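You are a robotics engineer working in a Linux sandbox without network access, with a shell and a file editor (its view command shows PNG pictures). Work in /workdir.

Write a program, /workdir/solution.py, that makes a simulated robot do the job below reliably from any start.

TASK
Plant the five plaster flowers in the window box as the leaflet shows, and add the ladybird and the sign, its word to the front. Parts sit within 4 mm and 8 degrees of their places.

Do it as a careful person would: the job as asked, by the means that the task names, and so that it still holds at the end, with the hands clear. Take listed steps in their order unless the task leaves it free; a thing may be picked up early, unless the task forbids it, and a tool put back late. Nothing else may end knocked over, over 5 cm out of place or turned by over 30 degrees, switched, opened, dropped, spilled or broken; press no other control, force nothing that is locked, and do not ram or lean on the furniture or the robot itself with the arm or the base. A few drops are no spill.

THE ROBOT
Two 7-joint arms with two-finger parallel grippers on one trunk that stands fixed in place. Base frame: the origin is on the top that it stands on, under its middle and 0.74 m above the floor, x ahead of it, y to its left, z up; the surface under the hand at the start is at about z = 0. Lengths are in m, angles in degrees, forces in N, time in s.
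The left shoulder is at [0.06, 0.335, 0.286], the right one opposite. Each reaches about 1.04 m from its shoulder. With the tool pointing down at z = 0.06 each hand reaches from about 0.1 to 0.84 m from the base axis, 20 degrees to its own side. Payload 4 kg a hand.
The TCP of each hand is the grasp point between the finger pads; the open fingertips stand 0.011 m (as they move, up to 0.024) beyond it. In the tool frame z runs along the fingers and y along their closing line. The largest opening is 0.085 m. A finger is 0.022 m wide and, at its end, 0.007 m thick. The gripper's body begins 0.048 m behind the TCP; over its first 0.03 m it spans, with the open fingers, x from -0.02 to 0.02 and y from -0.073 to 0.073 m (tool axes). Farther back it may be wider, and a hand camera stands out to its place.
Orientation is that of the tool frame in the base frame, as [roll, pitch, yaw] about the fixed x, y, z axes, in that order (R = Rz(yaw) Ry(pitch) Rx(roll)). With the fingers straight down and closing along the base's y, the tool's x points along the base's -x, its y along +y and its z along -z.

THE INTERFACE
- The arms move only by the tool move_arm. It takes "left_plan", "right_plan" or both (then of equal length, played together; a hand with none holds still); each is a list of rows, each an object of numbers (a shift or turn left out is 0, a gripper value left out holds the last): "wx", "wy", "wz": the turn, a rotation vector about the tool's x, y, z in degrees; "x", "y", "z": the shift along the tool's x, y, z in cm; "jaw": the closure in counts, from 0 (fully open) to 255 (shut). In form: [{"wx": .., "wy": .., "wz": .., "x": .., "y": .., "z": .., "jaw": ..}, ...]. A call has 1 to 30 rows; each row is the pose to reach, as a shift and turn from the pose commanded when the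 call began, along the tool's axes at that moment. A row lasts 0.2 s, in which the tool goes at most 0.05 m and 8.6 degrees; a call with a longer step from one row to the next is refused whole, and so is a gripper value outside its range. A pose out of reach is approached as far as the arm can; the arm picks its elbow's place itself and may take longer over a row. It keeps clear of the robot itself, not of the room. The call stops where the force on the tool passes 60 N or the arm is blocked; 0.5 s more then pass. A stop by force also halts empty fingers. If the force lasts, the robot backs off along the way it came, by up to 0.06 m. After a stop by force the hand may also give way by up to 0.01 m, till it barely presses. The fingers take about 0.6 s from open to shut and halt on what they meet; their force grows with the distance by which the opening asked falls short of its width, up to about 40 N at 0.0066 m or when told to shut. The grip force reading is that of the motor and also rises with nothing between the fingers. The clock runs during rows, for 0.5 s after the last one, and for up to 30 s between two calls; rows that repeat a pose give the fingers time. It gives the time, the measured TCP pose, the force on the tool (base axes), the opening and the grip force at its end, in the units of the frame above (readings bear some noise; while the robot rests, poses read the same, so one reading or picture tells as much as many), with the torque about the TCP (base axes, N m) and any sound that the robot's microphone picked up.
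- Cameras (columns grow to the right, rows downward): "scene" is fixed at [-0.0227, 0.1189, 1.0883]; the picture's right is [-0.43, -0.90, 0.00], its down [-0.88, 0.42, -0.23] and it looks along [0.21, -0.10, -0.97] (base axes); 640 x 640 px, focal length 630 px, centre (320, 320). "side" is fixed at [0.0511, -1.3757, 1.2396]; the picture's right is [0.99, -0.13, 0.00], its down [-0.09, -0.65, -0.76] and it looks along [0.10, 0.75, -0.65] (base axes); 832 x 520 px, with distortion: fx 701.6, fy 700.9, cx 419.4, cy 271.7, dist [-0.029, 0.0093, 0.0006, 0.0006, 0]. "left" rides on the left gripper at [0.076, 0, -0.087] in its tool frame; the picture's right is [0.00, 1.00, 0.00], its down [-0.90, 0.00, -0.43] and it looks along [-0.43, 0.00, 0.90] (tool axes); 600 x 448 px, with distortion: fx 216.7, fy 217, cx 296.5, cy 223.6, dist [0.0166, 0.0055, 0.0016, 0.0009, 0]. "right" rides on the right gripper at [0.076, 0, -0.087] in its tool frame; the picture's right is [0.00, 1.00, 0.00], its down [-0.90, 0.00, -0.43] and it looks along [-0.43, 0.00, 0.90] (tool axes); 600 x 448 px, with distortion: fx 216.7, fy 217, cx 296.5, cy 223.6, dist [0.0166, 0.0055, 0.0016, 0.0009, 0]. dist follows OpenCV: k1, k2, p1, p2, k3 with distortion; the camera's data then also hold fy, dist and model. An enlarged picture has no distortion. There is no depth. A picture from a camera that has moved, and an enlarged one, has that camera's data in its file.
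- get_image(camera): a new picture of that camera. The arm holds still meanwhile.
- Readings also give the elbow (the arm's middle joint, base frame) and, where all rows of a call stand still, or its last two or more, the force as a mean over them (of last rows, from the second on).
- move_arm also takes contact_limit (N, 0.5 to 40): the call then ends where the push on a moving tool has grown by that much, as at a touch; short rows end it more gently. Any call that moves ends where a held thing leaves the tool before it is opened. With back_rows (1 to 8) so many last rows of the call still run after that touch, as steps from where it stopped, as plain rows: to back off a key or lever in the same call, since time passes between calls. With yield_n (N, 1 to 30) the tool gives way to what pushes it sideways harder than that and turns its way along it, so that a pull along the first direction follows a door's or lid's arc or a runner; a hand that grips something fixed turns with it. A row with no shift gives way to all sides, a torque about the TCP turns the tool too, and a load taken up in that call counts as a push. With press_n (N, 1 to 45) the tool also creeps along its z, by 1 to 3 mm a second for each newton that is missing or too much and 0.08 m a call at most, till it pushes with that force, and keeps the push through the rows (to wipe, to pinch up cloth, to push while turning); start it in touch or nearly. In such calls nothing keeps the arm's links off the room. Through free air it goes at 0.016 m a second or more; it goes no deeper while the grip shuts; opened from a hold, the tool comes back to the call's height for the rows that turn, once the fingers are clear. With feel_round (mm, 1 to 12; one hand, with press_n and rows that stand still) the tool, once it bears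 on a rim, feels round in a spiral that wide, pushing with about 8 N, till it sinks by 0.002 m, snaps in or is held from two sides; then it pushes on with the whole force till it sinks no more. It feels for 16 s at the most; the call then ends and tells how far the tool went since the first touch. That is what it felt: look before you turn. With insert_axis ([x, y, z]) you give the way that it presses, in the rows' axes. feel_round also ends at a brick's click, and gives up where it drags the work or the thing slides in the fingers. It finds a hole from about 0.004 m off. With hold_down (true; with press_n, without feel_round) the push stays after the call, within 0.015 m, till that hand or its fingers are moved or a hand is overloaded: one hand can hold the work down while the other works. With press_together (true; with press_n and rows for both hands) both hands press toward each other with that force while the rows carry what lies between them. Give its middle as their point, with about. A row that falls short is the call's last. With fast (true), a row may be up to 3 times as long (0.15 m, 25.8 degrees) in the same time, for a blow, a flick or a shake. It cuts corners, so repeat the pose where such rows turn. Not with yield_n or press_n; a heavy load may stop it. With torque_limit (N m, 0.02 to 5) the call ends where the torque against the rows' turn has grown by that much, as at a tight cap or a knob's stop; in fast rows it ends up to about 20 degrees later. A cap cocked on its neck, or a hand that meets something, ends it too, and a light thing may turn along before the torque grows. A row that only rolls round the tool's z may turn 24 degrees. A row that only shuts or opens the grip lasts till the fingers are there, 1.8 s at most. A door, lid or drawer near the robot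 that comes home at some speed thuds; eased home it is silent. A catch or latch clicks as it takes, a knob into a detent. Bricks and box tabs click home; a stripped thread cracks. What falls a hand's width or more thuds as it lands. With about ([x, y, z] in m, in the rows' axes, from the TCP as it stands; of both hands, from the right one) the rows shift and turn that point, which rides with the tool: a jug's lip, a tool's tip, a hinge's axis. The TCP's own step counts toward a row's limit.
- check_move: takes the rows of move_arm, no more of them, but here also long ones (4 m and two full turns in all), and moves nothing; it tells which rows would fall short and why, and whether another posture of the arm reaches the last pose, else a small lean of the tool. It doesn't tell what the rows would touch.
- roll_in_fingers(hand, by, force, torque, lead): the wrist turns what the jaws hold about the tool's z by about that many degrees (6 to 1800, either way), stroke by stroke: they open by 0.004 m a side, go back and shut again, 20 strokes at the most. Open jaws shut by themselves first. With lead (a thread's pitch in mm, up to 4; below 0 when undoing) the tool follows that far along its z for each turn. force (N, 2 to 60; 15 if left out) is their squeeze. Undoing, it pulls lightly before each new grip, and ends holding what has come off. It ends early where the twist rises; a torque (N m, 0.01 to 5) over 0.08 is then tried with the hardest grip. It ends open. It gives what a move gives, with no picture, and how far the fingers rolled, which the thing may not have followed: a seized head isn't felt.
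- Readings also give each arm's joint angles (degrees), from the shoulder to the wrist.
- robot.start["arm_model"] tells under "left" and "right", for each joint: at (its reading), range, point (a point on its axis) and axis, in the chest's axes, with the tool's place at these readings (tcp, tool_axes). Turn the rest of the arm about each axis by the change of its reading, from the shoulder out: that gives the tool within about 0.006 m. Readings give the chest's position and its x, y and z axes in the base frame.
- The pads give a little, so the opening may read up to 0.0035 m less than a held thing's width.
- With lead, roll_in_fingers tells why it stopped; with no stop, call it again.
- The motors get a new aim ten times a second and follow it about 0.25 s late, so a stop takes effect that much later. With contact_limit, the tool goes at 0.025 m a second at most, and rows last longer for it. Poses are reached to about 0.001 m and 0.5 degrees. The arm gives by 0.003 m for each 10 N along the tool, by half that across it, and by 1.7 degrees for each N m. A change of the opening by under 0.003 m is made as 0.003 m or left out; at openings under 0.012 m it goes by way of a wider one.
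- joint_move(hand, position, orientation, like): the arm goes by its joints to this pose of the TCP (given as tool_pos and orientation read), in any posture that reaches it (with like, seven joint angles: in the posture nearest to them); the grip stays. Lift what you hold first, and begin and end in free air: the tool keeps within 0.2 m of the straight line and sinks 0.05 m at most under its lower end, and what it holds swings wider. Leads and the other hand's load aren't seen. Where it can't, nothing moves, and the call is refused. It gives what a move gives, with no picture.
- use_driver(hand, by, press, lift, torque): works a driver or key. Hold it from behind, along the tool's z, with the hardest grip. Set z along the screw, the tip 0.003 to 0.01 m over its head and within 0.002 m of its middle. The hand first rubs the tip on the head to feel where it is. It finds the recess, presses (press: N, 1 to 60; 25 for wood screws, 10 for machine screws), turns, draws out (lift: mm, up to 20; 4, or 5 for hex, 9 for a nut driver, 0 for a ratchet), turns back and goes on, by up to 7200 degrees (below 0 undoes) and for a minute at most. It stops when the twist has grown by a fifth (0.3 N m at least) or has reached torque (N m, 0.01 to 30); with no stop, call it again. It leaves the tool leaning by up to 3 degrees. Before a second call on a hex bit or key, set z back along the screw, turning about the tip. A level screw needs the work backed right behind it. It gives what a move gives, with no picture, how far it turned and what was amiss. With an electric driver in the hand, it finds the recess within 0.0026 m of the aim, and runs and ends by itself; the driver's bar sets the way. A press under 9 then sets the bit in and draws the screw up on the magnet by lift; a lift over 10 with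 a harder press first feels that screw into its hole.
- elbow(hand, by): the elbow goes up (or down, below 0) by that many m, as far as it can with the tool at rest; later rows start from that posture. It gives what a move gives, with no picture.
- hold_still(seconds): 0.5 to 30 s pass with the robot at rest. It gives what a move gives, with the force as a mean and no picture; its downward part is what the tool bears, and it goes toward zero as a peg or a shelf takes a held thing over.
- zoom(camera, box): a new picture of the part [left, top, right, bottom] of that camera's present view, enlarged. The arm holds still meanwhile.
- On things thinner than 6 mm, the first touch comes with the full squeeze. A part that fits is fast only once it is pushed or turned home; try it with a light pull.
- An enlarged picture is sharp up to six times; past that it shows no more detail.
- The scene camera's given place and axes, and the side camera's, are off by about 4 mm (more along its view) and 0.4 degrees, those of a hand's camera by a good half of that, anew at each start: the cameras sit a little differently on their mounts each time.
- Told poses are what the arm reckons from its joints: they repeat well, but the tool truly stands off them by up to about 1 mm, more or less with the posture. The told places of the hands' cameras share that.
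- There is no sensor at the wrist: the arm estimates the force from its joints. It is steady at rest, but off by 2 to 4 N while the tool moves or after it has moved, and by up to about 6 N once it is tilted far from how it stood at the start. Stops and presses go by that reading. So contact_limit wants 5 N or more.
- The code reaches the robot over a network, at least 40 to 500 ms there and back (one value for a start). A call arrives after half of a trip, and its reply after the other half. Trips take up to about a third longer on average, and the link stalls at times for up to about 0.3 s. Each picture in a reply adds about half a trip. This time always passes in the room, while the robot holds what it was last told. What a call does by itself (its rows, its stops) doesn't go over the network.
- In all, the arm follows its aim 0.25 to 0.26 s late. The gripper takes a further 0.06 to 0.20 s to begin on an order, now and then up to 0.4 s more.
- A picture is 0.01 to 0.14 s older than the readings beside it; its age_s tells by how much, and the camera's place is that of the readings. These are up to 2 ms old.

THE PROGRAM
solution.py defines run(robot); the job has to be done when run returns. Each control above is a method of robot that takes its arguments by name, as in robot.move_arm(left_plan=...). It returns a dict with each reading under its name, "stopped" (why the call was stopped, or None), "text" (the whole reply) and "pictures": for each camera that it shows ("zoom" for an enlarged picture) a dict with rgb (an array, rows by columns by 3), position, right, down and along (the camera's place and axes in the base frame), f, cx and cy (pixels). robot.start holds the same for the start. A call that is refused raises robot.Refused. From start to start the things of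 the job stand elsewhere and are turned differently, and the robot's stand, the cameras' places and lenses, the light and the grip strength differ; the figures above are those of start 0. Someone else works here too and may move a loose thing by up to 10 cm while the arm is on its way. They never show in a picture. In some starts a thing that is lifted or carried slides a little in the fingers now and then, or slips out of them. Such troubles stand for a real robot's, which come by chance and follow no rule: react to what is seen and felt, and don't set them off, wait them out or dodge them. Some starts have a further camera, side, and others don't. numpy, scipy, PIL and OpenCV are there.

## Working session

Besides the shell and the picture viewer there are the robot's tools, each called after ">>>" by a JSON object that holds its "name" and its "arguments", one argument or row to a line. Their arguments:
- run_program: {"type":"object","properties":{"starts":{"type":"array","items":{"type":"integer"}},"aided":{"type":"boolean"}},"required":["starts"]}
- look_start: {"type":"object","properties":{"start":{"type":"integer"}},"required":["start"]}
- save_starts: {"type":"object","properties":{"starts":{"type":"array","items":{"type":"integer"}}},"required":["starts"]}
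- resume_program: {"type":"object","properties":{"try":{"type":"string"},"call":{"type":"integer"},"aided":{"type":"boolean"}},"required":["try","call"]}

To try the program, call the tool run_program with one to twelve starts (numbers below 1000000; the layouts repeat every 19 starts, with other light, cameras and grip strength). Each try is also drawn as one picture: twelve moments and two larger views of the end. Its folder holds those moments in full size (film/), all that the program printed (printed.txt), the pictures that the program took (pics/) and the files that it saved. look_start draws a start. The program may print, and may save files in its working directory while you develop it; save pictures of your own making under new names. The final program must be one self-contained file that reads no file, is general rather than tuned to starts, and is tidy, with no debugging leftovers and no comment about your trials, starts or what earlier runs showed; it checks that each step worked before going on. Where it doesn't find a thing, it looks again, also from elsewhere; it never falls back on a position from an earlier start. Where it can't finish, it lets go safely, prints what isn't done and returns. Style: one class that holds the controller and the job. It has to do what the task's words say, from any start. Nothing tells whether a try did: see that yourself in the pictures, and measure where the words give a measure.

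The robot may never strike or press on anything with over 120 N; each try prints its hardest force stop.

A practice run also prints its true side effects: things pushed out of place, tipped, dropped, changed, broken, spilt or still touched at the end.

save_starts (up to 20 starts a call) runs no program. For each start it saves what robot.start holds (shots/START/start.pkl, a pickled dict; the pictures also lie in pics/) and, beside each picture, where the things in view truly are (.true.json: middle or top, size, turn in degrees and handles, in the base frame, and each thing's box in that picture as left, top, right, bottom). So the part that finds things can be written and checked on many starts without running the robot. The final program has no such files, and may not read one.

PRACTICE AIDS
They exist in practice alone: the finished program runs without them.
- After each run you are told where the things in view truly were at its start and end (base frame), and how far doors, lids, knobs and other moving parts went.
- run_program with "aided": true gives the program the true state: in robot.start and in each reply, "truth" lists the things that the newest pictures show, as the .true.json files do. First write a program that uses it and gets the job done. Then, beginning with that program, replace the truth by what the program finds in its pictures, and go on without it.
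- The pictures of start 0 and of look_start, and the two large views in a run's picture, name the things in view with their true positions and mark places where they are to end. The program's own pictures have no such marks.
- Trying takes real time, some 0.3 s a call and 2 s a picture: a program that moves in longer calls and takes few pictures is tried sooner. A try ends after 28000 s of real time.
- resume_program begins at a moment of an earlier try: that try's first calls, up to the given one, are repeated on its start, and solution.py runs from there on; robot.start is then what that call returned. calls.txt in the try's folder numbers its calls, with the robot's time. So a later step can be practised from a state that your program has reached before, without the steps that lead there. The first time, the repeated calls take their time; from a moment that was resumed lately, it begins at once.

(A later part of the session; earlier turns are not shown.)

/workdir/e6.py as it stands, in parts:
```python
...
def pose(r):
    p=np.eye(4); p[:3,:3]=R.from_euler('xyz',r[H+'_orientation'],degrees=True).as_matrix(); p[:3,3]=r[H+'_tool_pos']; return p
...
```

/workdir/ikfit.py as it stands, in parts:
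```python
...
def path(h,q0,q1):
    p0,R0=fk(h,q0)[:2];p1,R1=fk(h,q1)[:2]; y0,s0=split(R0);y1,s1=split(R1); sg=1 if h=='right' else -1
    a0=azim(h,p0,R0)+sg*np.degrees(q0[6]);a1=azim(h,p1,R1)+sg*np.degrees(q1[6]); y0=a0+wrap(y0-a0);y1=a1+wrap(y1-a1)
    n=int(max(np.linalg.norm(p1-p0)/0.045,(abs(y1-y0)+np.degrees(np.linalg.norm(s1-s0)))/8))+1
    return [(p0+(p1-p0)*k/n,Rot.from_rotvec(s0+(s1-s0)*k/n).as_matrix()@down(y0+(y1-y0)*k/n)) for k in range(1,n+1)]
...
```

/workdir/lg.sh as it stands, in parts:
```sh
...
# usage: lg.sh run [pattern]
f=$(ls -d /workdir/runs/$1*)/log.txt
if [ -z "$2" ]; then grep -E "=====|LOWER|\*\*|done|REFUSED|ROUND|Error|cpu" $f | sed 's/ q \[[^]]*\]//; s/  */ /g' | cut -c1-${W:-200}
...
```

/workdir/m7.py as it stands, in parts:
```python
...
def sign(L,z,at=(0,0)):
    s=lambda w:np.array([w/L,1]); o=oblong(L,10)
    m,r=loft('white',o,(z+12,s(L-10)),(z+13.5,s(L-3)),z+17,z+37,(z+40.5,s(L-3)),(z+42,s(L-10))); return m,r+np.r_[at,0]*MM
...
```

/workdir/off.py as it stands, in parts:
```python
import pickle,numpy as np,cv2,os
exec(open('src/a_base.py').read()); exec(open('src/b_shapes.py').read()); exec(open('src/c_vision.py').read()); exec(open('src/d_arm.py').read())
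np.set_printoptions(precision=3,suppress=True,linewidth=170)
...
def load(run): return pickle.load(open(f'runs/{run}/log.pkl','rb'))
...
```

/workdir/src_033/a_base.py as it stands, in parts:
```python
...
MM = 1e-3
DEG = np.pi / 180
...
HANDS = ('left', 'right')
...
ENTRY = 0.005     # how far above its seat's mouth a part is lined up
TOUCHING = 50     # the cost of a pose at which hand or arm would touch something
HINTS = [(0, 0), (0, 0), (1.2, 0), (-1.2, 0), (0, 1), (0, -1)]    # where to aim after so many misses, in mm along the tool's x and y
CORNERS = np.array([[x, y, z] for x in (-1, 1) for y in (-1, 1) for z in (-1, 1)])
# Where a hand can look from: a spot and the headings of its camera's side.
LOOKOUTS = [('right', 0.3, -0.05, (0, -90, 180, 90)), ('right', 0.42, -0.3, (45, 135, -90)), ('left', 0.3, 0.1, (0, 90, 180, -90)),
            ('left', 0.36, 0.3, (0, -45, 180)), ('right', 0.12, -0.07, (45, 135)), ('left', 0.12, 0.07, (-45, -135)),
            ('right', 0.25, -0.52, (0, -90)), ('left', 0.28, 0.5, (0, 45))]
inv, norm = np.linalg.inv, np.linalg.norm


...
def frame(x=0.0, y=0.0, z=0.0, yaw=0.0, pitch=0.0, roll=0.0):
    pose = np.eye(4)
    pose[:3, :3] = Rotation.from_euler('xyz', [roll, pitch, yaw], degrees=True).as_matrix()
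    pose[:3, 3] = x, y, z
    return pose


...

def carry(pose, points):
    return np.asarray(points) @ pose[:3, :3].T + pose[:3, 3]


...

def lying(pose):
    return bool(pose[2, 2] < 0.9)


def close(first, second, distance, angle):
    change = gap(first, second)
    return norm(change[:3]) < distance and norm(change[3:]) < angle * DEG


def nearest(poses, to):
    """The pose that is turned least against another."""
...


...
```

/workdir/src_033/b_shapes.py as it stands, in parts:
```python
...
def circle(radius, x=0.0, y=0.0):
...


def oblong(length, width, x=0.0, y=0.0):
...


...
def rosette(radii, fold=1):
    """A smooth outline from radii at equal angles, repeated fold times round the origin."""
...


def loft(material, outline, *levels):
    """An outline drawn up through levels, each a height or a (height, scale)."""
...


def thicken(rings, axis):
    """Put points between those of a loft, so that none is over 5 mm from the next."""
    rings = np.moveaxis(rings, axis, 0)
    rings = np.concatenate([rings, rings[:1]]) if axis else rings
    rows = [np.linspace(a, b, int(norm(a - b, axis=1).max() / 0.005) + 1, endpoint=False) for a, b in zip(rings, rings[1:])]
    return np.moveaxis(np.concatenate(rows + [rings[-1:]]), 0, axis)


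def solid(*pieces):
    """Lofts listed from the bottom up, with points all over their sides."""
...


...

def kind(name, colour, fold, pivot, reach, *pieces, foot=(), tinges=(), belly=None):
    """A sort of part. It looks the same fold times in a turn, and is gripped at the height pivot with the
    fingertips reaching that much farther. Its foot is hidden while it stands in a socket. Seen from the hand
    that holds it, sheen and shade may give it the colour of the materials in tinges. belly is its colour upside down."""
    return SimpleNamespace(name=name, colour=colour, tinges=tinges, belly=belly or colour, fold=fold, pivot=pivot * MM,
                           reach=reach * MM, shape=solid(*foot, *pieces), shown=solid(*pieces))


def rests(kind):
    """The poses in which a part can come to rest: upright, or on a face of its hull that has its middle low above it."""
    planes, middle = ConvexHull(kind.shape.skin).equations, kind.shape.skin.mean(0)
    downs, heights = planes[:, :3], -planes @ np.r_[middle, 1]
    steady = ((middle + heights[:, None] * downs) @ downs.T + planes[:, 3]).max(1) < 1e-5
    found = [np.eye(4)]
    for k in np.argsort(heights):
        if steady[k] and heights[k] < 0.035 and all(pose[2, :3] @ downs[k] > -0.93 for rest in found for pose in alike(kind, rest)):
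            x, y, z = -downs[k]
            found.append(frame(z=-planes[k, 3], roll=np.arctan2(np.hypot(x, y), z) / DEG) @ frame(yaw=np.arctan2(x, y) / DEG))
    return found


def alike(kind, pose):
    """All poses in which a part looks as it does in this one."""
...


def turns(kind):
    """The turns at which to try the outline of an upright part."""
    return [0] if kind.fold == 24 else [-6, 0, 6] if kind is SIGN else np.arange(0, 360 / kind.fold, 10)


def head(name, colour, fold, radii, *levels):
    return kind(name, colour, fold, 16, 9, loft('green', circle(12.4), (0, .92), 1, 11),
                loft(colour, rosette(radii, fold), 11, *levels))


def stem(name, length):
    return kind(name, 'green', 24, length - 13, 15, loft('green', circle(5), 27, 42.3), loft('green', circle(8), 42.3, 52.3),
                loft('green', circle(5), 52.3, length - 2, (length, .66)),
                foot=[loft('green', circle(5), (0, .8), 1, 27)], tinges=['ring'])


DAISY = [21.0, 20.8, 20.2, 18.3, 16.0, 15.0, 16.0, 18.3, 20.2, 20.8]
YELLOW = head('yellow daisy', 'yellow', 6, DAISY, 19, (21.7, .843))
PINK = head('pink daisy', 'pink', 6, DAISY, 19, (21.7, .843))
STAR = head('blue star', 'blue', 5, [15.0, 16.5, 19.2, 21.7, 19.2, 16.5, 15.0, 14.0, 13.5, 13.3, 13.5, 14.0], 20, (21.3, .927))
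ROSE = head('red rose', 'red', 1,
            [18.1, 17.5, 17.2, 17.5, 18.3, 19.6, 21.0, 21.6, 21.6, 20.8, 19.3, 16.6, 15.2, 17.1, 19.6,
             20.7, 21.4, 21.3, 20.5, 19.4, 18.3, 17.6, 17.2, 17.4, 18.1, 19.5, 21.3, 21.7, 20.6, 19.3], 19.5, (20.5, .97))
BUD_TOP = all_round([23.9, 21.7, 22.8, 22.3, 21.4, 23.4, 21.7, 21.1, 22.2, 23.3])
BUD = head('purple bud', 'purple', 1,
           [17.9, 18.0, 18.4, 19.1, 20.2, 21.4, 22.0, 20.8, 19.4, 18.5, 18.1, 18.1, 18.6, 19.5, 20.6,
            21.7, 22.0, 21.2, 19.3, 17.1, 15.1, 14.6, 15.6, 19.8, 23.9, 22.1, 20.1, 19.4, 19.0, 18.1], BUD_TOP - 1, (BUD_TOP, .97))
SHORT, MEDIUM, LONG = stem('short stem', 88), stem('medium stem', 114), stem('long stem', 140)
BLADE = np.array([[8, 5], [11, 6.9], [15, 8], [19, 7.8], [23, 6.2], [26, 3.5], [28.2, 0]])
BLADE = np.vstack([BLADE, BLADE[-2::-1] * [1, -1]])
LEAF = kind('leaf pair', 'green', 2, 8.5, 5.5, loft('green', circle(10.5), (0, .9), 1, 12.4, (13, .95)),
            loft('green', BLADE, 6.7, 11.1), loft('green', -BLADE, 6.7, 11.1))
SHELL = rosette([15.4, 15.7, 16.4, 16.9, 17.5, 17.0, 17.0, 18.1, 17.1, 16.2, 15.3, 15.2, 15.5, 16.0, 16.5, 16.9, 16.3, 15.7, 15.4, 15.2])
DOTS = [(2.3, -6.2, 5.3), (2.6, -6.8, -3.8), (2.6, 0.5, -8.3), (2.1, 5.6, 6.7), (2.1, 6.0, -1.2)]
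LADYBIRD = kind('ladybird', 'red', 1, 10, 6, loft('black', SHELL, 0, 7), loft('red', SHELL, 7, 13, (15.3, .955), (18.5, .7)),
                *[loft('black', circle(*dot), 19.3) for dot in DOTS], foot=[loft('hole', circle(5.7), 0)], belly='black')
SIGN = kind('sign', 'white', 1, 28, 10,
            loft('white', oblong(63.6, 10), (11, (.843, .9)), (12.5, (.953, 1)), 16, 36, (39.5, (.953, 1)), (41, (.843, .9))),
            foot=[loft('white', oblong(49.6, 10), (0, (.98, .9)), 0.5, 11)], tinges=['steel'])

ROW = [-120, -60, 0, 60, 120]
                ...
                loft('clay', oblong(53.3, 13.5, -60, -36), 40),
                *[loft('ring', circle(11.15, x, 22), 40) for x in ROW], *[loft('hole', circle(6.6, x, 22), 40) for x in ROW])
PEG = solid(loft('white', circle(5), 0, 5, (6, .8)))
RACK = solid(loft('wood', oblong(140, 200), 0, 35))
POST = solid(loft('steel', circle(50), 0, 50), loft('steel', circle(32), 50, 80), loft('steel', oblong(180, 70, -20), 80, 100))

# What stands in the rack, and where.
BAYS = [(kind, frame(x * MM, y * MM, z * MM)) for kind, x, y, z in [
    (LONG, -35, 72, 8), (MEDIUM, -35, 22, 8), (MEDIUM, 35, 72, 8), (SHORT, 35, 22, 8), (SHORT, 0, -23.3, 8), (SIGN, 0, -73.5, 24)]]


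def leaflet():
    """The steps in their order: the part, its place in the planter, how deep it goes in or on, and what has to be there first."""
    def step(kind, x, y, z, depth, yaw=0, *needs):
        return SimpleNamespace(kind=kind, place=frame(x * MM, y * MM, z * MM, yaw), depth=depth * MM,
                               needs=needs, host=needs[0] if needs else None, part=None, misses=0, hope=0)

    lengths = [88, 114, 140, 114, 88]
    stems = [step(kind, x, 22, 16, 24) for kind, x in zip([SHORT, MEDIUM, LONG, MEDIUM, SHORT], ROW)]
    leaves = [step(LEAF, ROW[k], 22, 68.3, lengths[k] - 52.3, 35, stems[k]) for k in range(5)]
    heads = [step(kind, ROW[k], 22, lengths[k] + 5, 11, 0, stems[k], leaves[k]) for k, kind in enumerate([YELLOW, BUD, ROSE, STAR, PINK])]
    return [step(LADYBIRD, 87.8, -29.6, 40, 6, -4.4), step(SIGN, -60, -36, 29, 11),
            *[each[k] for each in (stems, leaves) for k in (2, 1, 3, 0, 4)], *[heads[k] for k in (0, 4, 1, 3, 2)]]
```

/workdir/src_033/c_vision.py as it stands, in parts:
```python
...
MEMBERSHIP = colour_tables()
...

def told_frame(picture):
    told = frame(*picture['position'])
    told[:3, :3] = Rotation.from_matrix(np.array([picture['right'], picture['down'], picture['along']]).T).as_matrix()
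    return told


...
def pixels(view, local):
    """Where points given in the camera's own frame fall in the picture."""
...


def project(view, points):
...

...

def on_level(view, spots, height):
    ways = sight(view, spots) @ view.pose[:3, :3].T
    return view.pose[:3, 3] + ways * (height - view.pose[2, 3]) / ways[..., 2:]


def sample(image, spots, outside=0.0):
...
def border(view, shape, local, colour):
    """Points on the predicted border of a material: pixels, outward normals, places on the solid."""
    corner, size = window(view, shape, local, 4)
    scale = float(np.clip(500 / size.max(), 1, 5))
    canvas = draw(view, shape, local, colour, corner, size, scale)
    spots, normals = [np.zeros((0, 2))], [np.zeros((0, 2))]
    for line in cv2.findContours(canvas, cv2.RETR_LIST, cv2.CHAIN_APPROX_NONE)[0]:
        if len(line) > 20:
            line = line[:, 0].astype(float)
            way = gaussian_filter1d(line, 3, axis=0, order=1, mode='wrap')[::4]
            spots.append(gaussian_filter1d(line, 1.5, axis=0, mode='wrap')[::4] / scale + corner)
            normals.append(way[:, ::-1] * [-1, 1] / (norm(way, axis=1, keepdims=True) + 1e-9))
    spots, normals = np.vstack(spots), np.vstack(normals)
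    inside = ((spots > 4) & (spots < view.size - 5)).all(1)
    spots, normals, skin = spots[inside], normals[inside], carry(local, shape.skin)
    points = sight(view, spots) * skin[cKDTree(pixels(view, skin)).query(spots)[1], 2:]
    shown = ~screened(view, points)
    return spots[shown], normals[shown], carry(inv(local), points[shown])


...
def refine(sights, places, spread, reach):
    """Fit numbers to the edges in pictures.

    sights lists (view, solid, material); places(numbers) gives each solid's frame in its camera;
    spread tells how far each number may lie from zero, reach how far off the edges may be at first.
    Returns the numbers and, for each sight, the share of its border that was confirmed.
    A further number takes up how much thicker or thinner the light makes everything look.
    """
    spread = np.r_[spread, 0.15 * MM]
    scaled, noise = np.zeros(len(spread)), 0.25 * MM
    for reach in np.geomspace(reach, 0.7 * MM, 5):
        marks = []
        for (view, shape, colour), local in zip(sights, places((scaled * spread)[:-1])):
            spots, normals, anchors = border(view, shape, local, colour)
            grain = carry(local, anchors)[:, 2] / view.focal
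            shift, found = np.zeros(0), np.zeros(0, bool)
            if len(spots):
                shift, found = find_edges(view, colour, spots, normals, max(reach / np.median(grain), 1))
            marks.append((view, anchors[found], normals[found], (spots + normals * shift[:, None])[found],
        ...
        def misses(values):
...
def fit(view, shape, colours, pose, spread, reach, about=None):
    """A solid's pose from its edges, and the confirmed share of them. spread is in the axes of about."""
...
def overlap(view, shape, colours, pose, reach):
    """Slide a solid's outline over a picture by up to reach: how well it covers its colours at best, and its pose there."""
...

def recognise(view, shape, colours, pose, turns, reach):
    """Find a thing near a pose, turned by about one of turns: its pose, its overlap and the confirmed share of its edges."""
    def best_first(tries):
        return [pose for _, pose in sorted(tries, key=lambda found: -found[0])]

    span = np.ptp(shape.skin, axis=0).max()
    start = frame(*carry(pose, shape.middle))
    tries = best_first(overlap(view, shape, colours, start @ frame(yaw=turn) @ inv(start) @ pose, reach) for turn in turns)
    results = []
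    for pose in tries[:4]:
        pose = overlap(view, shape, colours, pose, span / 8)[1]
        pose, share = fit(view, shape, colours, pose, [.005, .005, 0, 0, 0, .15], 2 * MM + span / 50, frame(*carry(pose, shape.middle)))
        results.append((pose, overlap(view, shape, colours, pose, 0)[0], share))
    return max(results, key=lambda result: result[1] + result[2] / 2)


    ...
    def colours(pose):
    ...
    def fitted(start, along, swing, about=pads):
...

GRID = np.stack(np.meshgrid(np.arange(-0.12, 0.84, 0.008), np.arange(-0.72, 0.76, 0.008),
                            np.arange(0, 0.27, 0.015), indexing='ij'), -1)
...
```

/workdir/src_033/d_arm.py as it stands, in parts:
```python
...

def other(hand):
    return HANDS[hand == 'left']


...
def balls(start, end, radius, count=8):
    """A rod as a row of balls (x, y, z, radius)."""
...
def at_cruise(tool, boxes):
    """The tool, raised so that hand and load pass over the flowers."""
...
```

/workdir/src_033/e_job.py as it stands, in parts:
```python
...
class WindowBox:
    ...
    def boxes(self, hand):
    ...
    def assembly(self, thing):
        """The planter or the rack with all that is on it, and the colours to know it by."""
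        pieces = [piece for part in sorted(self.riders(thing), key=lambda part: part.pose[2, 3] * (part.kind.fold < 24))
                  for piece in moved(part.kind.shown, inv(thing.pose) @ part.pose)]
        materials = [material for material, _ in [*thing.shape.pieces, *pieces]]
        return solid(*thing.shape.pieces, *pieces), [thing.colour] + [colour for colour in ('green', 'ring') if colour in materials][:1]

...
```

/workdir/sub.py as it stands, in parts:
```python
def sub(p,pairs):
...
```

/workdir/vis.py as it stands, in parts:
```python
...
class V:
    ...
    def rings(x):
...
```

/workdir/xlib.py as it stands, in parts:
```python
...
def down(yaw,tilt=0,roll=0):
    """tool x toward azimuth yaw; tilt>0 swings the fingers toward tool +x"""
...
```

```bash
cd /workdir && cat > /tmp/p.py <<'EOF'
import sys; sys.path.insert(0,'/workdir')
from sub import sub
sub('src/a_base.py',[
("""HINTS = [(0, 0), (0, 0), (1.2, 0), (-1.2, 0), (0, 1), (0, -1)]    # where to aim after so many misses, in mm along the tool's x and y
""","""# Where to aim after so many misses, in mm along the tool's x and y.
HINTS = [(0, 0), (0, 0), (1.2, 0), (-1.2, 0), (0, 1), (0, -1)]
"""),
("""LOOKOUTS = [('right', 0.3, -0.05, (0, -90, 180, 90)), ('right', 0.42, -0.3, (45, 135, -90)), ('left', 0.3, 0.1, (0, 90, 180, -90)),
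            ('left', 0.36, 0.3, (0, -45, 180)), ('right', 0.12, -0.07, (45, 135)), ('left', 0.12, 0.07, (-45, -135)),
            ('right', 0.25, -0.52, (0, -90)), ('left', 0.28, 0.5, (0, 45))]
""","""LOOKOUTS = [('right', 0.3, -0.05, (0, -90, 180, 90)), ('right', 0.42, -0.3, (45, 135, -90)),
            ('left', 0.3, 0.1, (0, 90, 180, -90)), ('left', 0.36, 0.3, (0, -45, 180)),
            ('right', 0.12, -0.07, (45, 135)), ('left', 0.12, 0.07, (-45, -135)),
            ('right', 0.25, -0.52, (0, -90)), ('left', 0.28, 0.5, (0, 45))]
"""),
("def carry(pose, points):\n",'def carry(pose, points):\n    """Points given in a frame, as they lie in its parent."""\n'),
("def lying(pose):\n",'def lying(pose):\n    """Whether a part at this pose is not upright."""\n'),
("def close(first, second, distance, angle):\n",'def close(first, second, distance, angle):\n    """Whether two frames lie within a distance and an angle (degrees) of each other."""\n'),
])
sub('src/b_shapes.py',[
("""    rows = [np.linspace(a, b, int(norm(a - b, axis=1).max() / 0.005) + 1, endpoint=False) for a, b in zip(rings, rings[1:])]
""","""    rows = [np.linspace(a, b, int(norm(a - b, axis=1).max() / 0.005) + 1, endpoint=False)
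            for a, b in zip(rings, rings[1:])]
"""),
('''def kind(name, colour, fold, pivot, reach, *pieces, foot=(), tinges=(), belly=None):
    """A sort of part. It looks the same fold times in a turn, and is gripped at the height pivot with the
    fingertips reaching that much farther. Its foot is hidden while it stands in a socket. Seen from the hand
    that holds it, sheen and shade may give it the colour of the materials in tinges. belly is its colour upside down."""
    return SimpleNamespace(name=name, colour=colour, tinges=tinges, belly=belly or colour, fold=fold, pivot=pivot * MM,
                           reach=reach * MM, shape=solid(*foot, *pieces), shown=solid(*pieces))
''','''def make_kind(name, colour, fold, pivot, reach, *pieces, foot=(), tinges=(), belly=None):
    """A sort of part.

    It looks the same fold times in a turn, and is gripped at the height pivot, with the fingertips going on by reach.
    Its foot is hidden while it stands in a socket. Seen from the hand that holds it, sheen and shade may give it
    the colour of the materials in tinges. belly is its colour when it lies upside down.
    """
    return SimpleNamespace(name=name, colour=colour, tinges=tinges, belly=belly or colour, fold=fold, pivot=pivot * MM,
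                           reach=reach * MM, shape=solid(*foot, *pieces), shown=solid(*pieces))
'''),
('''    """The poses in which a part can come to rest: upright, or on a face of its hull that has its middle low above it."""
''','''    """The poses in which a part can come to rest: upright, or on a face of its hull with its middle low above it."""
'''),
("""    for k in np.argsort(heights):
        if steady[k] and heights[k] < 0.035 and all(pose[2, :3] @ downs[k] > -0.93 for rest in found for pose in alike(kind, rest)):
            x, y, z = -downs[k]
            found.append(frame(z=-planes[k, 3], roll=np.arctan2(np.hypot(x, y), z) / DEG) @ frame(yaw=np.arctan2(x, y) / DEG))
""","""    for k in np.argsort(heights):
        known = (pose[2, :3] @ downs[k] <= -0.93 for rest in found for pose in alike(kind, rest))
        if steady[k] and heights[k] < 0.035 and not any(known):
            x, y, z = -downs[k]
            tipped = frame(z=-planes[k, 3], roll=np.arctan2(np.hypot(x, y), z) / DEG)
            found.append(tipped @ frame(yaw=np.arctan2(x, y) / DEG))
"""),
("    return [0] if kind.fold == 24 else","    return [0] if kind.fold == ROUND else"),
("""def head(name, colour, fold, radii, *levels):
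    return kind(name, colour, fold, 16, 9, loft('green', circle(12.4), (0, .92), 1, 11),
                loft(colour, rosette(radii, fold), 11, *levels))


def stem(name, length):
    return kind(name, 'green', 24, length - 13, 15, loft('green', circle(5), 27, 42.3), loft('green', circle(8), 42.3, 52.3),
                loft('green', circle(5), 52.3, length - 2, (length, .66)),
                foot=[loft('green', circle(5), (0, .8), 1, 27)], tinges=['ring'])
""","""def make_head(name, colour, fold, radii, *levels):
    return make_kind(name, colour, fold, 16, 9,
                     loft('green', circle(12.4), (0, .92), 1, 11), loft(colour, rosette(radii, fold), 11, *levels))


def make_stem(name, length):
    return make_kind(name, 'green', ROUND, length - 13, 15,
                     loft('green', circle(5), 27, 42.3), loft('green', circle(8), 42.3, 52.3),
                     loft('green', circle(5), 52.3, length - 2, (length, .66)),
                     foot=[loft('green', circle(5), (0, .8), 1, 27)], tinges=['ring'])
"""),
("YELLOW = head(","YELLOW = make_head("),("PINK = head(","PINK = make_head("),
("""STAR = head('blue star', 'blue', 5, [15.0, 16.5, 19.2, 21.7, 19.2, 16.5, 15.0, 14.0, 13.5, 13.3, 13.5, 14.0], 20, (21.3, .927))
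ROSE = head('red rose', 'red', 1,
            [18.1, 17.5, 17.2, 17.5, 18.3, 19.6, 21.0, 21.6, 21.6, 20.8, 19.3, 16.6, 15.2, 17.1, 19.6,
             20.7, 21.4, 21.3, 20.5, 19.4, 18.3, 17.6, 17.2, 17.4, 18.1, 19.5, 21.3, 21.7, 20.6, 19.3], 19.5, (20.5, .97))
""","""STAR = make_head('blue star', 'blue', 5,
                 [15.0, 16.5, 19.2, 21.7, 19.2, 16.5, 15.0, 14.0, 13.5, 13.3, 13.5, 14.0], 20, (21.3, .927))
ROSE = make_head('red rose', 'red', 1,
                 [18.1, 17.5, 17.2, 17.5, 18.3, 19.6, 21.0, 21.6, 21.6, 20.8, 19.3, 16.6, 15.2, 17.1, 19.6,
                  20.7, 21.4, 21.3, 20.5, 19.4, 18.3, 17.6, 17.2, 17.4, 18.1, 19.5, 21.3, 21.7, 20.6, 19.3],
                 19.5, (20.5, .97))
"""),
("""BUD = head('purple bud', 'purple', 1,
           [17.9, 18.0, 18.4, 19.1, 20.2, 21.4, 22.0, 20.8, 19.4, 18.5, 18.1, 18.1, 18.6, 19.5, 20.6,
            21.7, 22.0, 21.2, 19.3, 17.1, 15.1, 14.6, 15.6, 19.8, 23.9, 22.1, 20.1, 19.4, 19.0, 18.1], BUD_TOP - 1, (BUD_TOP, .97))
SHORT, MEDIUM, LONG = stem('short stem', 88), stem('medium stem', 114), stem('long stem', 140)
""","""BUD = make_head('purple bud', 'purple', 1,
                [17.9, 18.0, 18.4, 19.1, 20.2, 21.4, 22.0, 20.8, 19.4, 18.5, 18.1, 18.1, 18.6, 19.5, 20.6,
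                 21.7, 22.0, 21.2, 19.3, 17.1, 15.1, 14.6, 15.6, 19.8, 23.9, 22.1, 20.1, 19.4, 19.0, 18.1],
                BUD_TOP - 1, (BUD_TOP, .97))
SHORT, MEDIUM, LONG = make_stem('short stem', 88), make_stem('medium stem', 114), make_stem('long stem', 140)
"""),
("""LEAF = kind('leaf pair', 'green', 2, 8.5, 5.5, loft('green', circle(10.5), (0, .9), 1, 12.4, (13, .95)),
            loft('green', BLADE, 6.7, 11.1), loft('green', -BLADE, 6.7, 11.1))
SHELL = rosette([15.4, 15.7, 16.4, 16.9, 17.5, 17.0, 17.0, 18.1, 17.1, 16.2, 15.3, 15.2, 15.5, 16.0, 16.5, 16.9, 16.3, 15.7, 15.4, 15.2])
""","""LEAF = make_kind('leaf pair', 'green', 2, 8.5, 5.5,
                 loft('green', circle(10.5), (0, .9), 1, 12.4, (13, .95)),
                 loft('green', BLADE, 6.7, 11.1), loft('green', -BLADE, 6.7, 11.1))
SHELL = rosette([15.4, 15.7, 16.4, 16.9, 17.5, 17.0, 17.0, 18.1, 17.1, 16.2,
                 15.3, 15.2, 15.5, 16.0, 16.5, 16.9, 16.3, 15.7, 15.4, 15.2])
"""),
("""LADYBIRD = kind('ladybird', 'red', 1, 10, 6, loft('black', SHELL, 0, 7), loft('red', SHELL, 7, 13, (15.3, .955), (18.5, .7)),
                *[loft('black', circle(*dot), 19.3) for dot in DOTS], foot=[loft('hole', circle(5.7), 0)], belly='black')
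SIGN = kind('sign', 'white', 1, 28, 10,
            loft('white', oblong(63.6, 10), (11, (.843, .9)), (12.5, (.953, 1)), 16, 36, (39.5, (.953, 1)), (41, (.843, .9))),
            foot=[loft('white', oblong(49.6, 10), (0, (.98, .9)), 0.5, 11)], tinges=['steel'])
""","""LADYBIRD = make_kind('ladybird', 'red', 1, 10, 6,
                     loft('black', SHELL, 0, 7), loft('red', SHELL, 7, 13, (15.3, .955), (18.5, .7)),
                     *[loft('black', circle(*dot), 19.3) for dot in DOTS],
                     foot=[loft('hole', circle(5.7), 0)], belly='black')
SIGN = make_kind('sign', 'white', 1, 28, 10,
                 loft('white', oblong(63.6, 10),
                      (11, (.843, .9)), (12.5, (.953, 1)), 16, 36, (39.5, (.953, 1)), (41, (.843, .9))),
                 foot=[loft('white', oblong(49.6, 10), (0, (.98, .9)), 0.5, 11)], tinges=['steel'])
"""),
("""                *[loft('ring', circle(11.15, x, 22), 40) for x in ROW], *[loft('hole', circle(6.6, x, 22), 40) for x in ROW])
""","""                *[loft('ring', circle(11.15, x, 22), 40) for x in ROW],
                *[loft('hole', circle(6.6, x, 22), 40) for x in ROW])
"""),
("""POST = solid(loft('steel', circle(50), 0, 50), loft('steel', circle(32), 50, 80), loft('steel', oblong(180, 70, -20), 80, 100))

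# What stands in the rack, and where.
BAYS = [(kind, frame(x * MM, y * MM, z * MM)) for kind, x, y, z in [
    (LONG, -35, 72, 8), (MEDIUM, -35, 22, 8), (MEDIUM, 35, 72, 8), (SHORT, 35, 22, 8), (SHORT, 0, -23.3, 8), (SIGN, 0, -73.5, 24)]]
""","""POST = solid(loft('steel', circle(50), 0, 50), loft('steel', circle(32), 50, 80),
             loft('steel', oblong(180, 70, -20), 80, 100))

# The bays of the rack, in its own frame, and what each is for.
BAYS = [(kind, frame(x * MM, y * MM, z * MM)) for kind, x, y, z in [
    (LONG, -35, 72, 8), (MEDIUM, -35, 22, 8), (MEDIUM, 35, 72, 8), (SHORT, 35, 22, 8), (SHORT, 0, -23.3, 8),
    (SIGN, 0, -73.5, 24)]]
"""),
('''    """The steps in their order: the part, its place in the planter, how deep it goes in or on, and what has to be there first."""
''','''    """The steps in their order: a part, its place in the planter, how deep it goes in or on, and the steps it needs."""
'''),
("""    heads = [step(kind, ROW[k], 22, lengths[k] + 5, 11, 0, stems[k], leaves[k]) for k, kind in enumerate([YELLOW, BUD, ROSE, STAR, PINK])]
""","""    heads = [step(kind, ROW[k], 22, lengths[k] + 5, 11, 0, stems[k], leaves[k])
             for k, kind in enumerate([YELLOW, BUD, ROSE, STAR, PINK])]
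"""),
])
sub('src/a_base.py',[("TOUCHING = 50 ","ROUND = 24        # the symmetry of a part that looks the same at any turn\nTOUCHING = 50 ")])
EOF
python /tmp/p.py; sed -i 's/fold == 24/fold == ROUND/g; s/fold < 24/fold < ROUND/g' src/*.py; grep -nE '.{121,}' src/[a-c]*.py
```

```text
src/c_vision.py:65:            grey = np.minimum(sum(MEMBERSHIP[material] for material in ('white', 'steel', 'soil', 'pink')), 1)[view.code]
src/c_vision.py:189:            slopes = np.array([np.concatenate(misses(scaled + step)) - miss for step in np.eye(len(spread)) * 1e-3]) / 1e-3
src/c_vision.py:192:            scaled -= np.linalg.solve((slopes * weight) @ slopes.T + np.eye(len(spread)), (slopes * weight) @ miss + scaled)
src/c_vision.py:214:    """Slide a solid's outline over a picture by up to reach: how well it covers its colours at best, and its pose there."""
src/c_vision.py:237:    """Find a thing near a pose, turned by about one of turns: its pose, its overlap and the confirmed share of its edges."""
src/c_vision.py:243:    tries = best_first(overlap(view, shape, colours, start @ frame(yaw=turn) @ inv(start) @ pose, reach) for turn in turns)
src/c_vision.py:247:        pose, share = fit(view, shape, colours, pose, [.005, .005, 0, 0, 0, .15], 2 * MM + span / 50, frame(*carry(pose, shape.middle)))
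src/c_vision.py:259:        return cover + share / 2 + 0.06 * (before is not None and close(before, nearest(alike(kind, pose), before), 0.015, 10))
src/c_vision.py:266:            pose, share = fit(view, kind.shape, colours(pose), pose, [0.008] * 3 + [0.3] * 3, reach, frame(*carry(pose, kind.shape.middle)))
src/c_vision.py:282:    The simplest account that fits is taken: it has only twisted a little, it has slid along the fingers, or it has also swung.
src/c_vision.py:301:        tries = [overlap(view, kind.shape, [kind.colour], pads @ frame(pitch=swing) @ inv(pads) @ pose, 0.012) for swing in swings]
src/c_vision.py:302:        swung = max((fitted(start, 0.004, 0.1) for _, start in sorted(tries, key=lambda found: -found[0])[:3]), key=lambda found: found[1])
src/c_vision.py:309:    """Patches of a colour whose area at that height lies within bounds: the middle of each, and how much ground surrounds it."""
src/c_vision.py:323:    """The share of letters on that face of the sign which is turned to the camera, and whether it is taken for the front."""
src/c_vision.py:326:    face = sample(np.float32(view.rgb[..., 1]), project(view, carry(pose, MM * np.stack([x, 0 * x + (-5 if front else 5), z], -1))))
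src/c_vision.py:358:    """Points on whatever else may stand on the table. It is taken to be low in front and to lean back, like the leaflet."""
```

```bash
cd /workdir && cat > /tmp/p.py <<'EOF'
import sys; sys.path.insert(0,'/workdir')
from sub import sub
sub('src/c_vision.py',[
("""            grey = np.minimum(sum(MEMBERSHIP[material] for material in ('white', 'steel', 'soil', 'pink')), 1)[view.code]
            sure = cv2.morphologyEx(grey * np.clip((100 - brightness) / 20, 0, 1), cv2.MORPH_OPEN, np.ones((3, 3)))
""","""            grey = np.minimum(sum(MEMBERSHIP[material] for material in ('white', 'steel', 'soil', 'pink')), 1)
            dark = np.clip((100 - brightness) / 20, 0, 1)
            sure = cv2.morphologyEx(grey[view.code] * dark, cv2.MORPH_OPEN, np.ones((3, 3)))
"""),
("def told_frame(picture):\n",'def told_frame(picture):\n    """The camera\'s frame as the robot tells it."""\n'),
("def on_level(view, spots, height):\n",'def on_level(view, spots, height):\n    """The points at a height that show at these pixels."""\n'),
("""    for line in cv2.findContours(canvas, cv2.RETR_LIST, cv2.CHAIN_APPROX_NONE)[0]:
        if len(line) > 20:
            line = line[:, 0].astype(float)
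            way = gaussian_filter1d(line, 3, axis=0, order=1, mode='wrap')[::4]
            spots.append(gaussian_filter1d(line, 1.5, axis=0, mode='wrap')[::4] / scale + corner)
""","""    for contour in cv2.findContours(canvas, cv2.RETR_LIST, cv2.CHAIN_APPROX_NONE)[0]:
        if len(contour) > 20:
            contour = contour[:, 0].astype(float)
            way = gaussian_filter1d(contour, 3, axis=0, order=1, mode='wrap')[::4]
            spots.append(gaussian_filter1d(contour, 1.5, axis=0, mode='wrap')[::4] / scale + corner)
"""),
("""    scaled, noise = np.zeros(len(spread)), 0.25 * MM
""","""    scaled, unit, noise = np.zeros(len(spread)), np.eye(len(spread)), 0.25 * MM
"""),
("""            slopes = np.array([np.concatenate(misses(scaled + step)) - miss for step in np.eye(len(spread)) * 1e-3]) / 1e-3
""","""            slopes = np.array([np.concatenate(misses(scaled + step)) - miss for step in unit * 1e-3]) / 1e-3
"""),
("""(slopes * weight) @ slopes.T + np.eye(len(spread)),""","""(slopes * weight) @ slopes.T + unit,"""),
('''    """Slide a solid's outline over a picture by up to reach: how well it covers its colours at best, and its pose there."""
''','''    """Slide a solid's outline over a picture by up to reach: how well it covers its colours at best, and where."""
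'''),
('''def recognise(view, shape, colours, pose, turns, reach):
    """Find a thing near a pose, turned by about one of turns: its pose, its overlap and the confirmed share of its edges."""
    def best_first(tries):
        return [pose for _, pose in sorted(tries, key=lambda found: -found[0])]

    span = np.ptp(shape.skin, axis=0).max()
    start = frame(*carry(pose, shape.middle))
    tries = best_first(overlap(view, shape, colours, start @ frame(yaw=turn) @ inv(start) @ pose, reach) for turn in turns)
    results = []
    for pose in tries[:4]:
        pose = overlap(view, shape, colours, pose, span / 8)[1]
        pose, share = fit(view, shape, colours, pose, [.005, .005, 0, 0, 0, .15], 2 * MM + span / 50, frame(*carry(pose, shape.middle)))
''','''def best_overlaps(view, shape, colours, poses, reach):
    """Poses, each slid to where the solid covers its colours best, the best of them first."""
    tries = [overlap(view, shape, colours, pose, reach) for pose in poses]
    return [pose for _, pose in sorted(tries, key=lambda found: -found[0])]


def recognise(view, shape, colours, pose, yaws, reach):
    """Find a thing near a pose, turned by about one of yaws: its pose, its overlap and the confirmed share of edges."""
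    span = np.ptp(shape.skin, axis=0).max()
    start = frame(*carry(pose, shape.middle))
    tries = best_overlaps(view, shape, colours, [start @ frame(yaw=yaw) @ inv(start) @ pose for yaw in yaws], reach)
    results = []
    for pose in tries[:4]:
        pose = overlap(view, shape, colours, pose, span / 8)[1]
        middle = frame(*carry(pose, shape.middle))
        pose, share = fit(view, shape, colours, pose, [0.005, 0.005, 0, 0, 0, 0.15], 2 * MM + span / 50, middle)
'''),
("""        return cover + share / 2 + 0.06 * (before is not None and close(before, nearest(alike(kind, pose), before), 0.015, 10))
""","""        as_before = before is not None and close(before, nearest(alike(kind, pose), before), 0.015, 10)
        return cover + share / 2 + 0.06 * as_before
"""),
("""            pose, share = fit(view, kind.shape, colours(pose), pose, [0.008] * 3 + [0.3] * 3, reach, frame(*carry(pose, kind.shape.middle)))
""","""            about = frame(*carry(pose, kind.shape.middle))
            pose, share = fit(view, kind.shape, colours(pose), pose, [0.008] * 3 + [0.3] * 3, reach, about)
"""),
("""    The simplest account that fits is taken: it has only twisted a little, it has slid along the fingers, or it has also swung.
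""","""    The simplest account that fits is taken: it has twisted a little, slid along the fingers, or swung as well.
"""),
("""        tries = [overlap(view, kind.shape, [kind.colour], pads @ frame(pitch=swing) @ inv(pads) @ pose, 0.012) for swing in swings]
        swung = max((fitted(start, 0.004, 0.1) for _, start in sorted(tries, key=lambda found: -found[0])[:3]), key=lambda found: found[1])
""","""        starts = [pads @ frame(pitch=swing) @ inv(pads) @ pose for swing in swings]
        tries = best_overlaps(view, kind.shape, [kind.colour], starts, 0.012)
        swung = max((fitted(start, 0.004, 0.1) for start in tries[:3]), key=lambda found: found[1])
"""),
('''    """Patches of a colour whose area at that height lies within bounds: the middle of each, and how much ground surrounds it."""
''','''    """Patches of a colour with an area, at that height, within bounds: their middles and the ground around them."""
'''),
('''    """The share of letters on that face of the sign which is turned to the camera, and whether it is taken for the front."""
''','''    """The share of letters on the sign's face that is turned to the camera, and whether pose makes it the front."""
'''),
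("""    face = sample(np.float32(view.rgb[..., 1]), project(view, carry(pose, MM * np.stack([x, 0 * x + (-5 if front else 5), z], -1))))
    face = cv2.GaussianBlur(face, (0, 0), 1)
""","""    points = carry(pose, MM * np.stack([x, np.full_like(x, -5 if front else 5), z], -1))
    face = cv2.GaussianBlur(sample(np.float32(view.rgb[..., 1]), project(view, points)), (0, 0), 1)
"""),
('''    """Points on whatever else may stand on the table. It is taken to be low in front and to lean back, like the leaflet."""
''','''    """Points on whatever else stands on the table. It is taken to be low in front and to lean back like the leaflet."""
'''),
("GRID = np.stack(","# Points all through the space above the table.\nGRID = np.stack("),
])
EOF
python /tmp/p.py; grep -nE '.{121,}' src/[a-d]*.py
```

```text
src/d_arm.py:29:    """Joint angles that bring the tool to the goals by the shortest way, and what each posture costs (inf if it won't do)."""
src/d_arm.py:37:        step = (slopes @ np.linalg.solve(slopes.transpose(0, 2, 1) @ slopes + 1e-4 * np.eye(6), miss[..., None]))[..., 0]
src/d_arm.py:42:    margin = np.minimum(angles - model.range[:, 0] - [0, 0, 130, 15, 50, 0, 0], model.range[:, 1] - angles - [0, 0, 130, 0, 50, 0, 0])
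src/d_arm.py:58:    """The pose and the posture with the same turn of shoulder and wrist, the tool pointing down that far from the arm's base."""
src/d_arm.py:76:                      balls(wrist, carry(tools[0], [0, 0, -0.04]), 0.065), balls(*carry(tools[0], [[0, 0, -0.08], [0.05, 0, -0.11]]), 0.085, 2)])
src/d_arm.py:93:        bounds = np.vstack([bounds, np.r_[load.min(0) * [1, 0, 1], load[:, 0].max(), abs(load[:, 1]).max(), load[:, 2].max()]])
src/d_arm.py:111:    close = (np.maximum(local - (boxes[:, :3] + boxes[:, 3:]).max(0), (boxes[:, :3] - boxes[:, 3:]).min(0) - local).max(1)
src/d_arm.py:131:    Where the ground keeps a leaning pad from reaching down far enough, the part is taken nearer to the pad's lower corner.
src/d_arm.py:132:    A part that has fallen over is best taken so that the tool has least to lean to set it upright; a stem, at worst, by its foot.
src/d_arm.py:171:    """The poses in which a part in this grip can be set on the table, the best first: upright, or as near to its side as may be."""
src/d_arm.py:173:    leans = [upright] * int(abs(upright) < 61) + [np.clip(upright - 88 * np.sign(upright), -most, most) for most in (55, 45)]
src/d_arm.py:175:    return [frame(*-carry(pose, kind.shape.middle)[:2], -carry(pose, kind.shape.skin)[:, 2].min()) @ pose for pose in poses]
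src/d_arm.py:179:    """The tool's way to a part at a place: from high down to near, along the fingers to entry, and straight down to low."""
src/d_arm.py:184:    return SimpleNamespace(hand=hand, grip=grip, place=place, depth=depth, host=host, way=way, low=low, entry=entry, near=near,
```

```bash
cd /workdir && cat > /tmp/p.py <<'EOF'
import sys; sys.path.insert(0,'/workdir')
from sub import sub
sub('src/d_arm.py',[
("def other(hand):\n    return HANDS[hand == 'left']","# How far each joint is kept from the low and from the high end of its range, for a natural posture.\nRESERVE = np.array([[0, 0, 130, 15, 50, 0, 0], [0, 0, 130, 0, 50, 0, 0]])\n\n\ndef other(hand):\n    return 'right' if hand == 'left' else 'left'"),
('''    """Joint angles that bring the tool to the goals by the shortest way, and what each posture costs (inf if it won't do)."""
''','''    """Joint angles that bring the tool to the goals by the shortest way, and their costs (inf if they won't do)."""
'''),
("""        step = (slopes @ np.linalg.solve(slopes.transpose(0, 2, 1) @ slopes + 1e-4 * np.eye(6), miss[..., None]))[..., 0]
""","""        damped = slopes.transpose(0, 2, 1) @ slopes + 1e-4 * np.eye(6)
        step = (slopes @ np.linalg.solve(damped, miss[..., None]))[..., 0]
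"""),
("""    margin = np.minimum(angles - model.range[:, 0] - [0, 0, 130, 15, 50, 0, 0], model.range[:, 1] - angles - [0, 0, 130, 0, 50, 0, 0])
""","""    margin = np.minimum(angles - model.range[:, 0] - RESERVE[0], model.range[:, 1] - angles - RESERVE[1])
"""),
('''    """The pose and the posture with the same turn of shoulder and wrist, the tool pointing down that far from the arm's base."""
''','''    """Pose and posture with the same turn of shoulder and wrist, the tool pointing down at a radius from the base."""
'''),
("""                      balls(wrist, carry(tools[0], [0, 0, -0.04]), 0.065), balls(*carry(tools[0], [[0, 0, -0.08], [0.05, 0, -0.11]]), 0.085, 2)])
""","""                      balls(wrist, carry(tools[0], [0, 0, -0.04]), 0.065),
                      balls(*carry(tools[0], [[0, 0, -0.08], [0.05, 0, -0.11]]), 0.085, 2)])
"""),
("""        bounds = np.vstack([bounds, np.r_[load.min(0) * [1, 0, 1], load[:, 0].max(), abs(load[:, 1]).max(), load[:, 2].max()]])
""","""        far_corner = [load[:, 0].max(), abs(load[:, 1]).max(), load[:, 2].max()]
        bounds = np.vstack([bounds, np.r_[load.min(0) * [1, 0, 1], far_corner]])
"""),
("""    close = (np.maximum(local - (boxes[:, :3] + boxes[:, 3:]).max(0), (boxes[:, :3] - boxes[:, 3:]).min(0) - local).max(1)
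             < things[:, 3] + 0.02)
    beyond = abs(local[close, None] - boxes[:, :3]) - boxes[:, 3:]
    return (norm(np.maximum(beyond, 0), axis=2) + np.minimum(beyond.max(2), 0) - things[close, 3:]).min(initial=0.02)
""","""    low, high = (boxes[:, :3] - boxes[:, 3:]).min(0), (boxes[:, :3] + boxes[:, 3:]).max(0)
    near = np.maximum(local - high, low - local).max(1) < things[:, 3] + 0.02
    beyond = abs(local[near, None] - boxes[:, :3]) - boxes[:, 3:]
    return (norm(np.maximum(beyond, 0), axis=2) + np.minimum(beyond.max(2), 0) - things[near, 3:]).min(initial=0.02)
"""),
("""    Where the ground keeps a leaning pad from reaching down far enough, the part is taken nearer to the pad's lower corner.
    A part that has fallen over is best taken so that the tool has least to lean to set it upright; a stem, at worst, by its foot.
""","""    Where the ground keeps a leaning pad from reaching down far enough, the part is taken nearer to its lower corner.
    A part that has fallen over is best taken so that the tool has least to lean to set it upright;
    a stem may, at worst, be taken by its foot.
"""),
('''    """The poses in which a part in this grip can be set on the table, the best first: upright, or as near to its side as may be."""
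''','''    """The poses in which a part in this grip can be set on the table, best first: upright, or nearly on its side."""
'''),
("""    leans = [upright] * int(abs(upright) < 61) + [np.clip(upright - 88 * np.sign(upright), -most, most) for most in (55, 45)]
""","""    leans = [upright] if abs(upright) < 61 else []
    leans += [np.clip(upright - 88 * np.sign(upright), -most, most) for most in (55, 45)]
"""),
("""    return [frame(*-carry(pose, kind.shape.middle)[:2], -carry(pose, kind.shape.skin)[:, 2].min()) @ pose for pose in poses]
""","""    return [frame(*-carry(pose, kind.shape.middle)[:2], -carry(pose, kind.shape.skin)[:, 2].min()) @ pose
            for pose in poses]
"""),
('''    """The tool's way to a part at a place: from high down to near, along the fingers to entry, and straight down to low."""
''','''    """The tool's way to a part at a place: from high down to near, along the fingers to entry, and down to low."""
'''),
("""    return SimpleNamespace(hand=hand, grip=grip, place=place, depth=depth, host=host, way=way, low=low, entry=entry, near=near,
                           high=at_cruise(near, grip.boxes), postures=[], cost=0.0, crowding=None)
""","""    return SimpleNamespace(hand=hand, grip=grip, place=place, depth=depth, host=host, way=way, low=low, entry=entry,
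                           near=near, high=at_cruise(near, grip.boxes), postures=[], cost=0.0, crowding=None)
"""),
])
EOF
python /tmp/p.py; grep -nE '.{121,}' src/[a-e]*.py | cut -d: -f2-
```

```text
23:        self.parts = [SimpleNamespace(kind=kind, pose=bay, on=None if bay is None else self.rack, bay=bay, seats={}, fallen=False, detour=6)
56:        """Keep track of the commanded pose, from which the next rows count, and make sure that the load is still there."""
59:        self.aims[hand] = frame(*tool[:3, 3] - aim[:3, 3]) @ aim if self.state['stopped'] or not close(tool, aim, 0.002, 2) else aim
76:        stopped = self.play(hand, [pose for start, end in zip(corners, goals) for pose in line(start, end, step)], **options)
105:        """Go to a pose by the joints; in two halves, where the way bends too far out to be taken in one. Go back if stopped."""
123:        """The best height for a swing between two stations, each a pose and a posture: its cost, its ends and its last posture."""
129:            cost = max(self.tightness(hand, pose, boxes, around, each) for pose, each in zip(chain(model, path)[0], path))
139:        """Rise, and swing to a pose by the joints: as high as it takes to pass everything, and drawing the arm in if need be."""
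212:        """What it costs that hand and arm come near things: 0 with room to spare, TOUCHING or more where they would touch."""
220:        return TOUCHING + too_near / MM if too_near > 0 else sum(4 * (1 - room / 0.02) ** 2 for room in (least, unknown))
224:        found = [make_route(hand, grip, place, depth, host) for grip in choices for place in places if place[2] @ grip.pose[:, 2] < -0.45]
250:            for tool, boxes, posture in [(end, bare, low), (route.entry, bare, low), (halfway(end, route.entry), bare, low),
276:        """The parts that a step can use: the one that is at its place already, or else those that are not in the planter."""
283:        found = self.routes(hand, choices, [part.pose] if lying(part.pose) else alike(part.kind, part.pose), depth, part, host)
289:        """The route to one of these parts, such that it can be planted for a step, or else put aside first; None if there is none."""
292:            ends = self.routes(hand, choices, alike(step.kind, self.goal(step)), step.depth, parts[0] if len(parts) == 1 else None, host)
311:            picture = self.robot.zoom(camera=camera, box=[int(edge) for edge in np.r_[middle - half, middle + half]])['pictures']['zoom']
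312:        view = make_view(picture, self.gains[camera], told if camera in HANDS else told_frame(picture), self.mounts[camera])
344:        pieces = [piece for part in sorted(self.riders(thing), key=lambda part: part.pose[2, 3] * (part.kind.fold < ROUND))
347:        return solid(*thing.shape.pieces, *pieces), [thing.colour] + [colour for colour in ('green', 'ring') if colour in materials][:1]
380:        pose, share = fit(self.look(hand), self.assembly(self.planter)[0], ['soil'], before, [0.003, 0.003, 0, 0, 0, 0.02], 3 * MM)
386:        """Fit a hand camera's mount and the planter's pose to pictures of the rings from all round. Returns the pictures."""
395:                start = max((recognise(view, PLANTER, ['soil', 'ring'], start, [0], 0.02) for view in views), key=lambda found: found[2])[0]
434:        """The heights at which something may lie that is seen in the direction of a point: on the table, the planter or the rack."""
438:            beyond = (abs(carry(inv(thing.pose), on_level(view, project(view, point), corner[2] + 0.01))) - corner)[:2].max()
443:        """Take a closer look at a spot, and note it if one of these missing parts lies there. The longest stem is tried first."""
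477:            for middle, ground in sorted(patches(view, colour, 0.012, 2e-4, 35e-4, grounds), key=lambda patch: -patch[1]):
513:        known += [carry(frame(*model.point[0]), POST.pieces[0][1][0] * share) for model in self.models.values() for share in (0.2, 0.7, 1.2)]
519:        view = self.look(camera, carry(before, kind.shape.middle + (np.ptp(kind.shape.skin, axis=0) / 2 + [0.02, 0.02, 0]) * CORNERS))
547:            shape = solid(*host.kind.shown.pieces, *[piece for leaf in leaves for piece in moved(LEAF.shape, inv(host.pose) @ leaf.pose)])
548:            pose, share = max((fit(view, shape, ['green'], start, [0.002, 0.002, 0, 0.012, 0.012, 0.04 * len(leaves)], 3 * MM)
549:                               for start in (host.pose, overlap(view, shape, ['green'], host.pose, 0.006)[1])), key=lambda found: found[1])
558:        pose, share = fit(view, shape, colours, pose, [0.003, 0.003, 0.0007, 0.002, 0.002, 0.02], 4 * MM, pose @ step.place)
582:        stopped = self.play(hand, line(self.aims[hand], route.entry, 0.03) + line(route.entry, route.low, 0.004), contact_limit=10)
616:            self.play(hand, [frame(*route.way * (height - heights[0])) @ self.aims[hand] for height in heights[1:]], contact_limit=7)
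622:        """The held part has touched the mouth of its seat: set it that much nearer or farther in the camera's line of sight."""
648:                                         + [carry(self.goal(step), [0.04, 0.04, step.depth] * CORNERS.clip([-1, -1, 0]))]))
657:        planned, route = route, make_route(hand, self.grip, frame(*aside[:2]) @ nearest(alike(part.kind, goal), route.place), step.depth, host)
693:        """Set the held part down: in its bay of the rack if it has one and goes in, else on the table, where it is easy to take again."""
703:            plans = [(0, [end, pick]) for pick in self.routes(self.hand, best, places, depth) for end in ends if end.place is pick.place]
```

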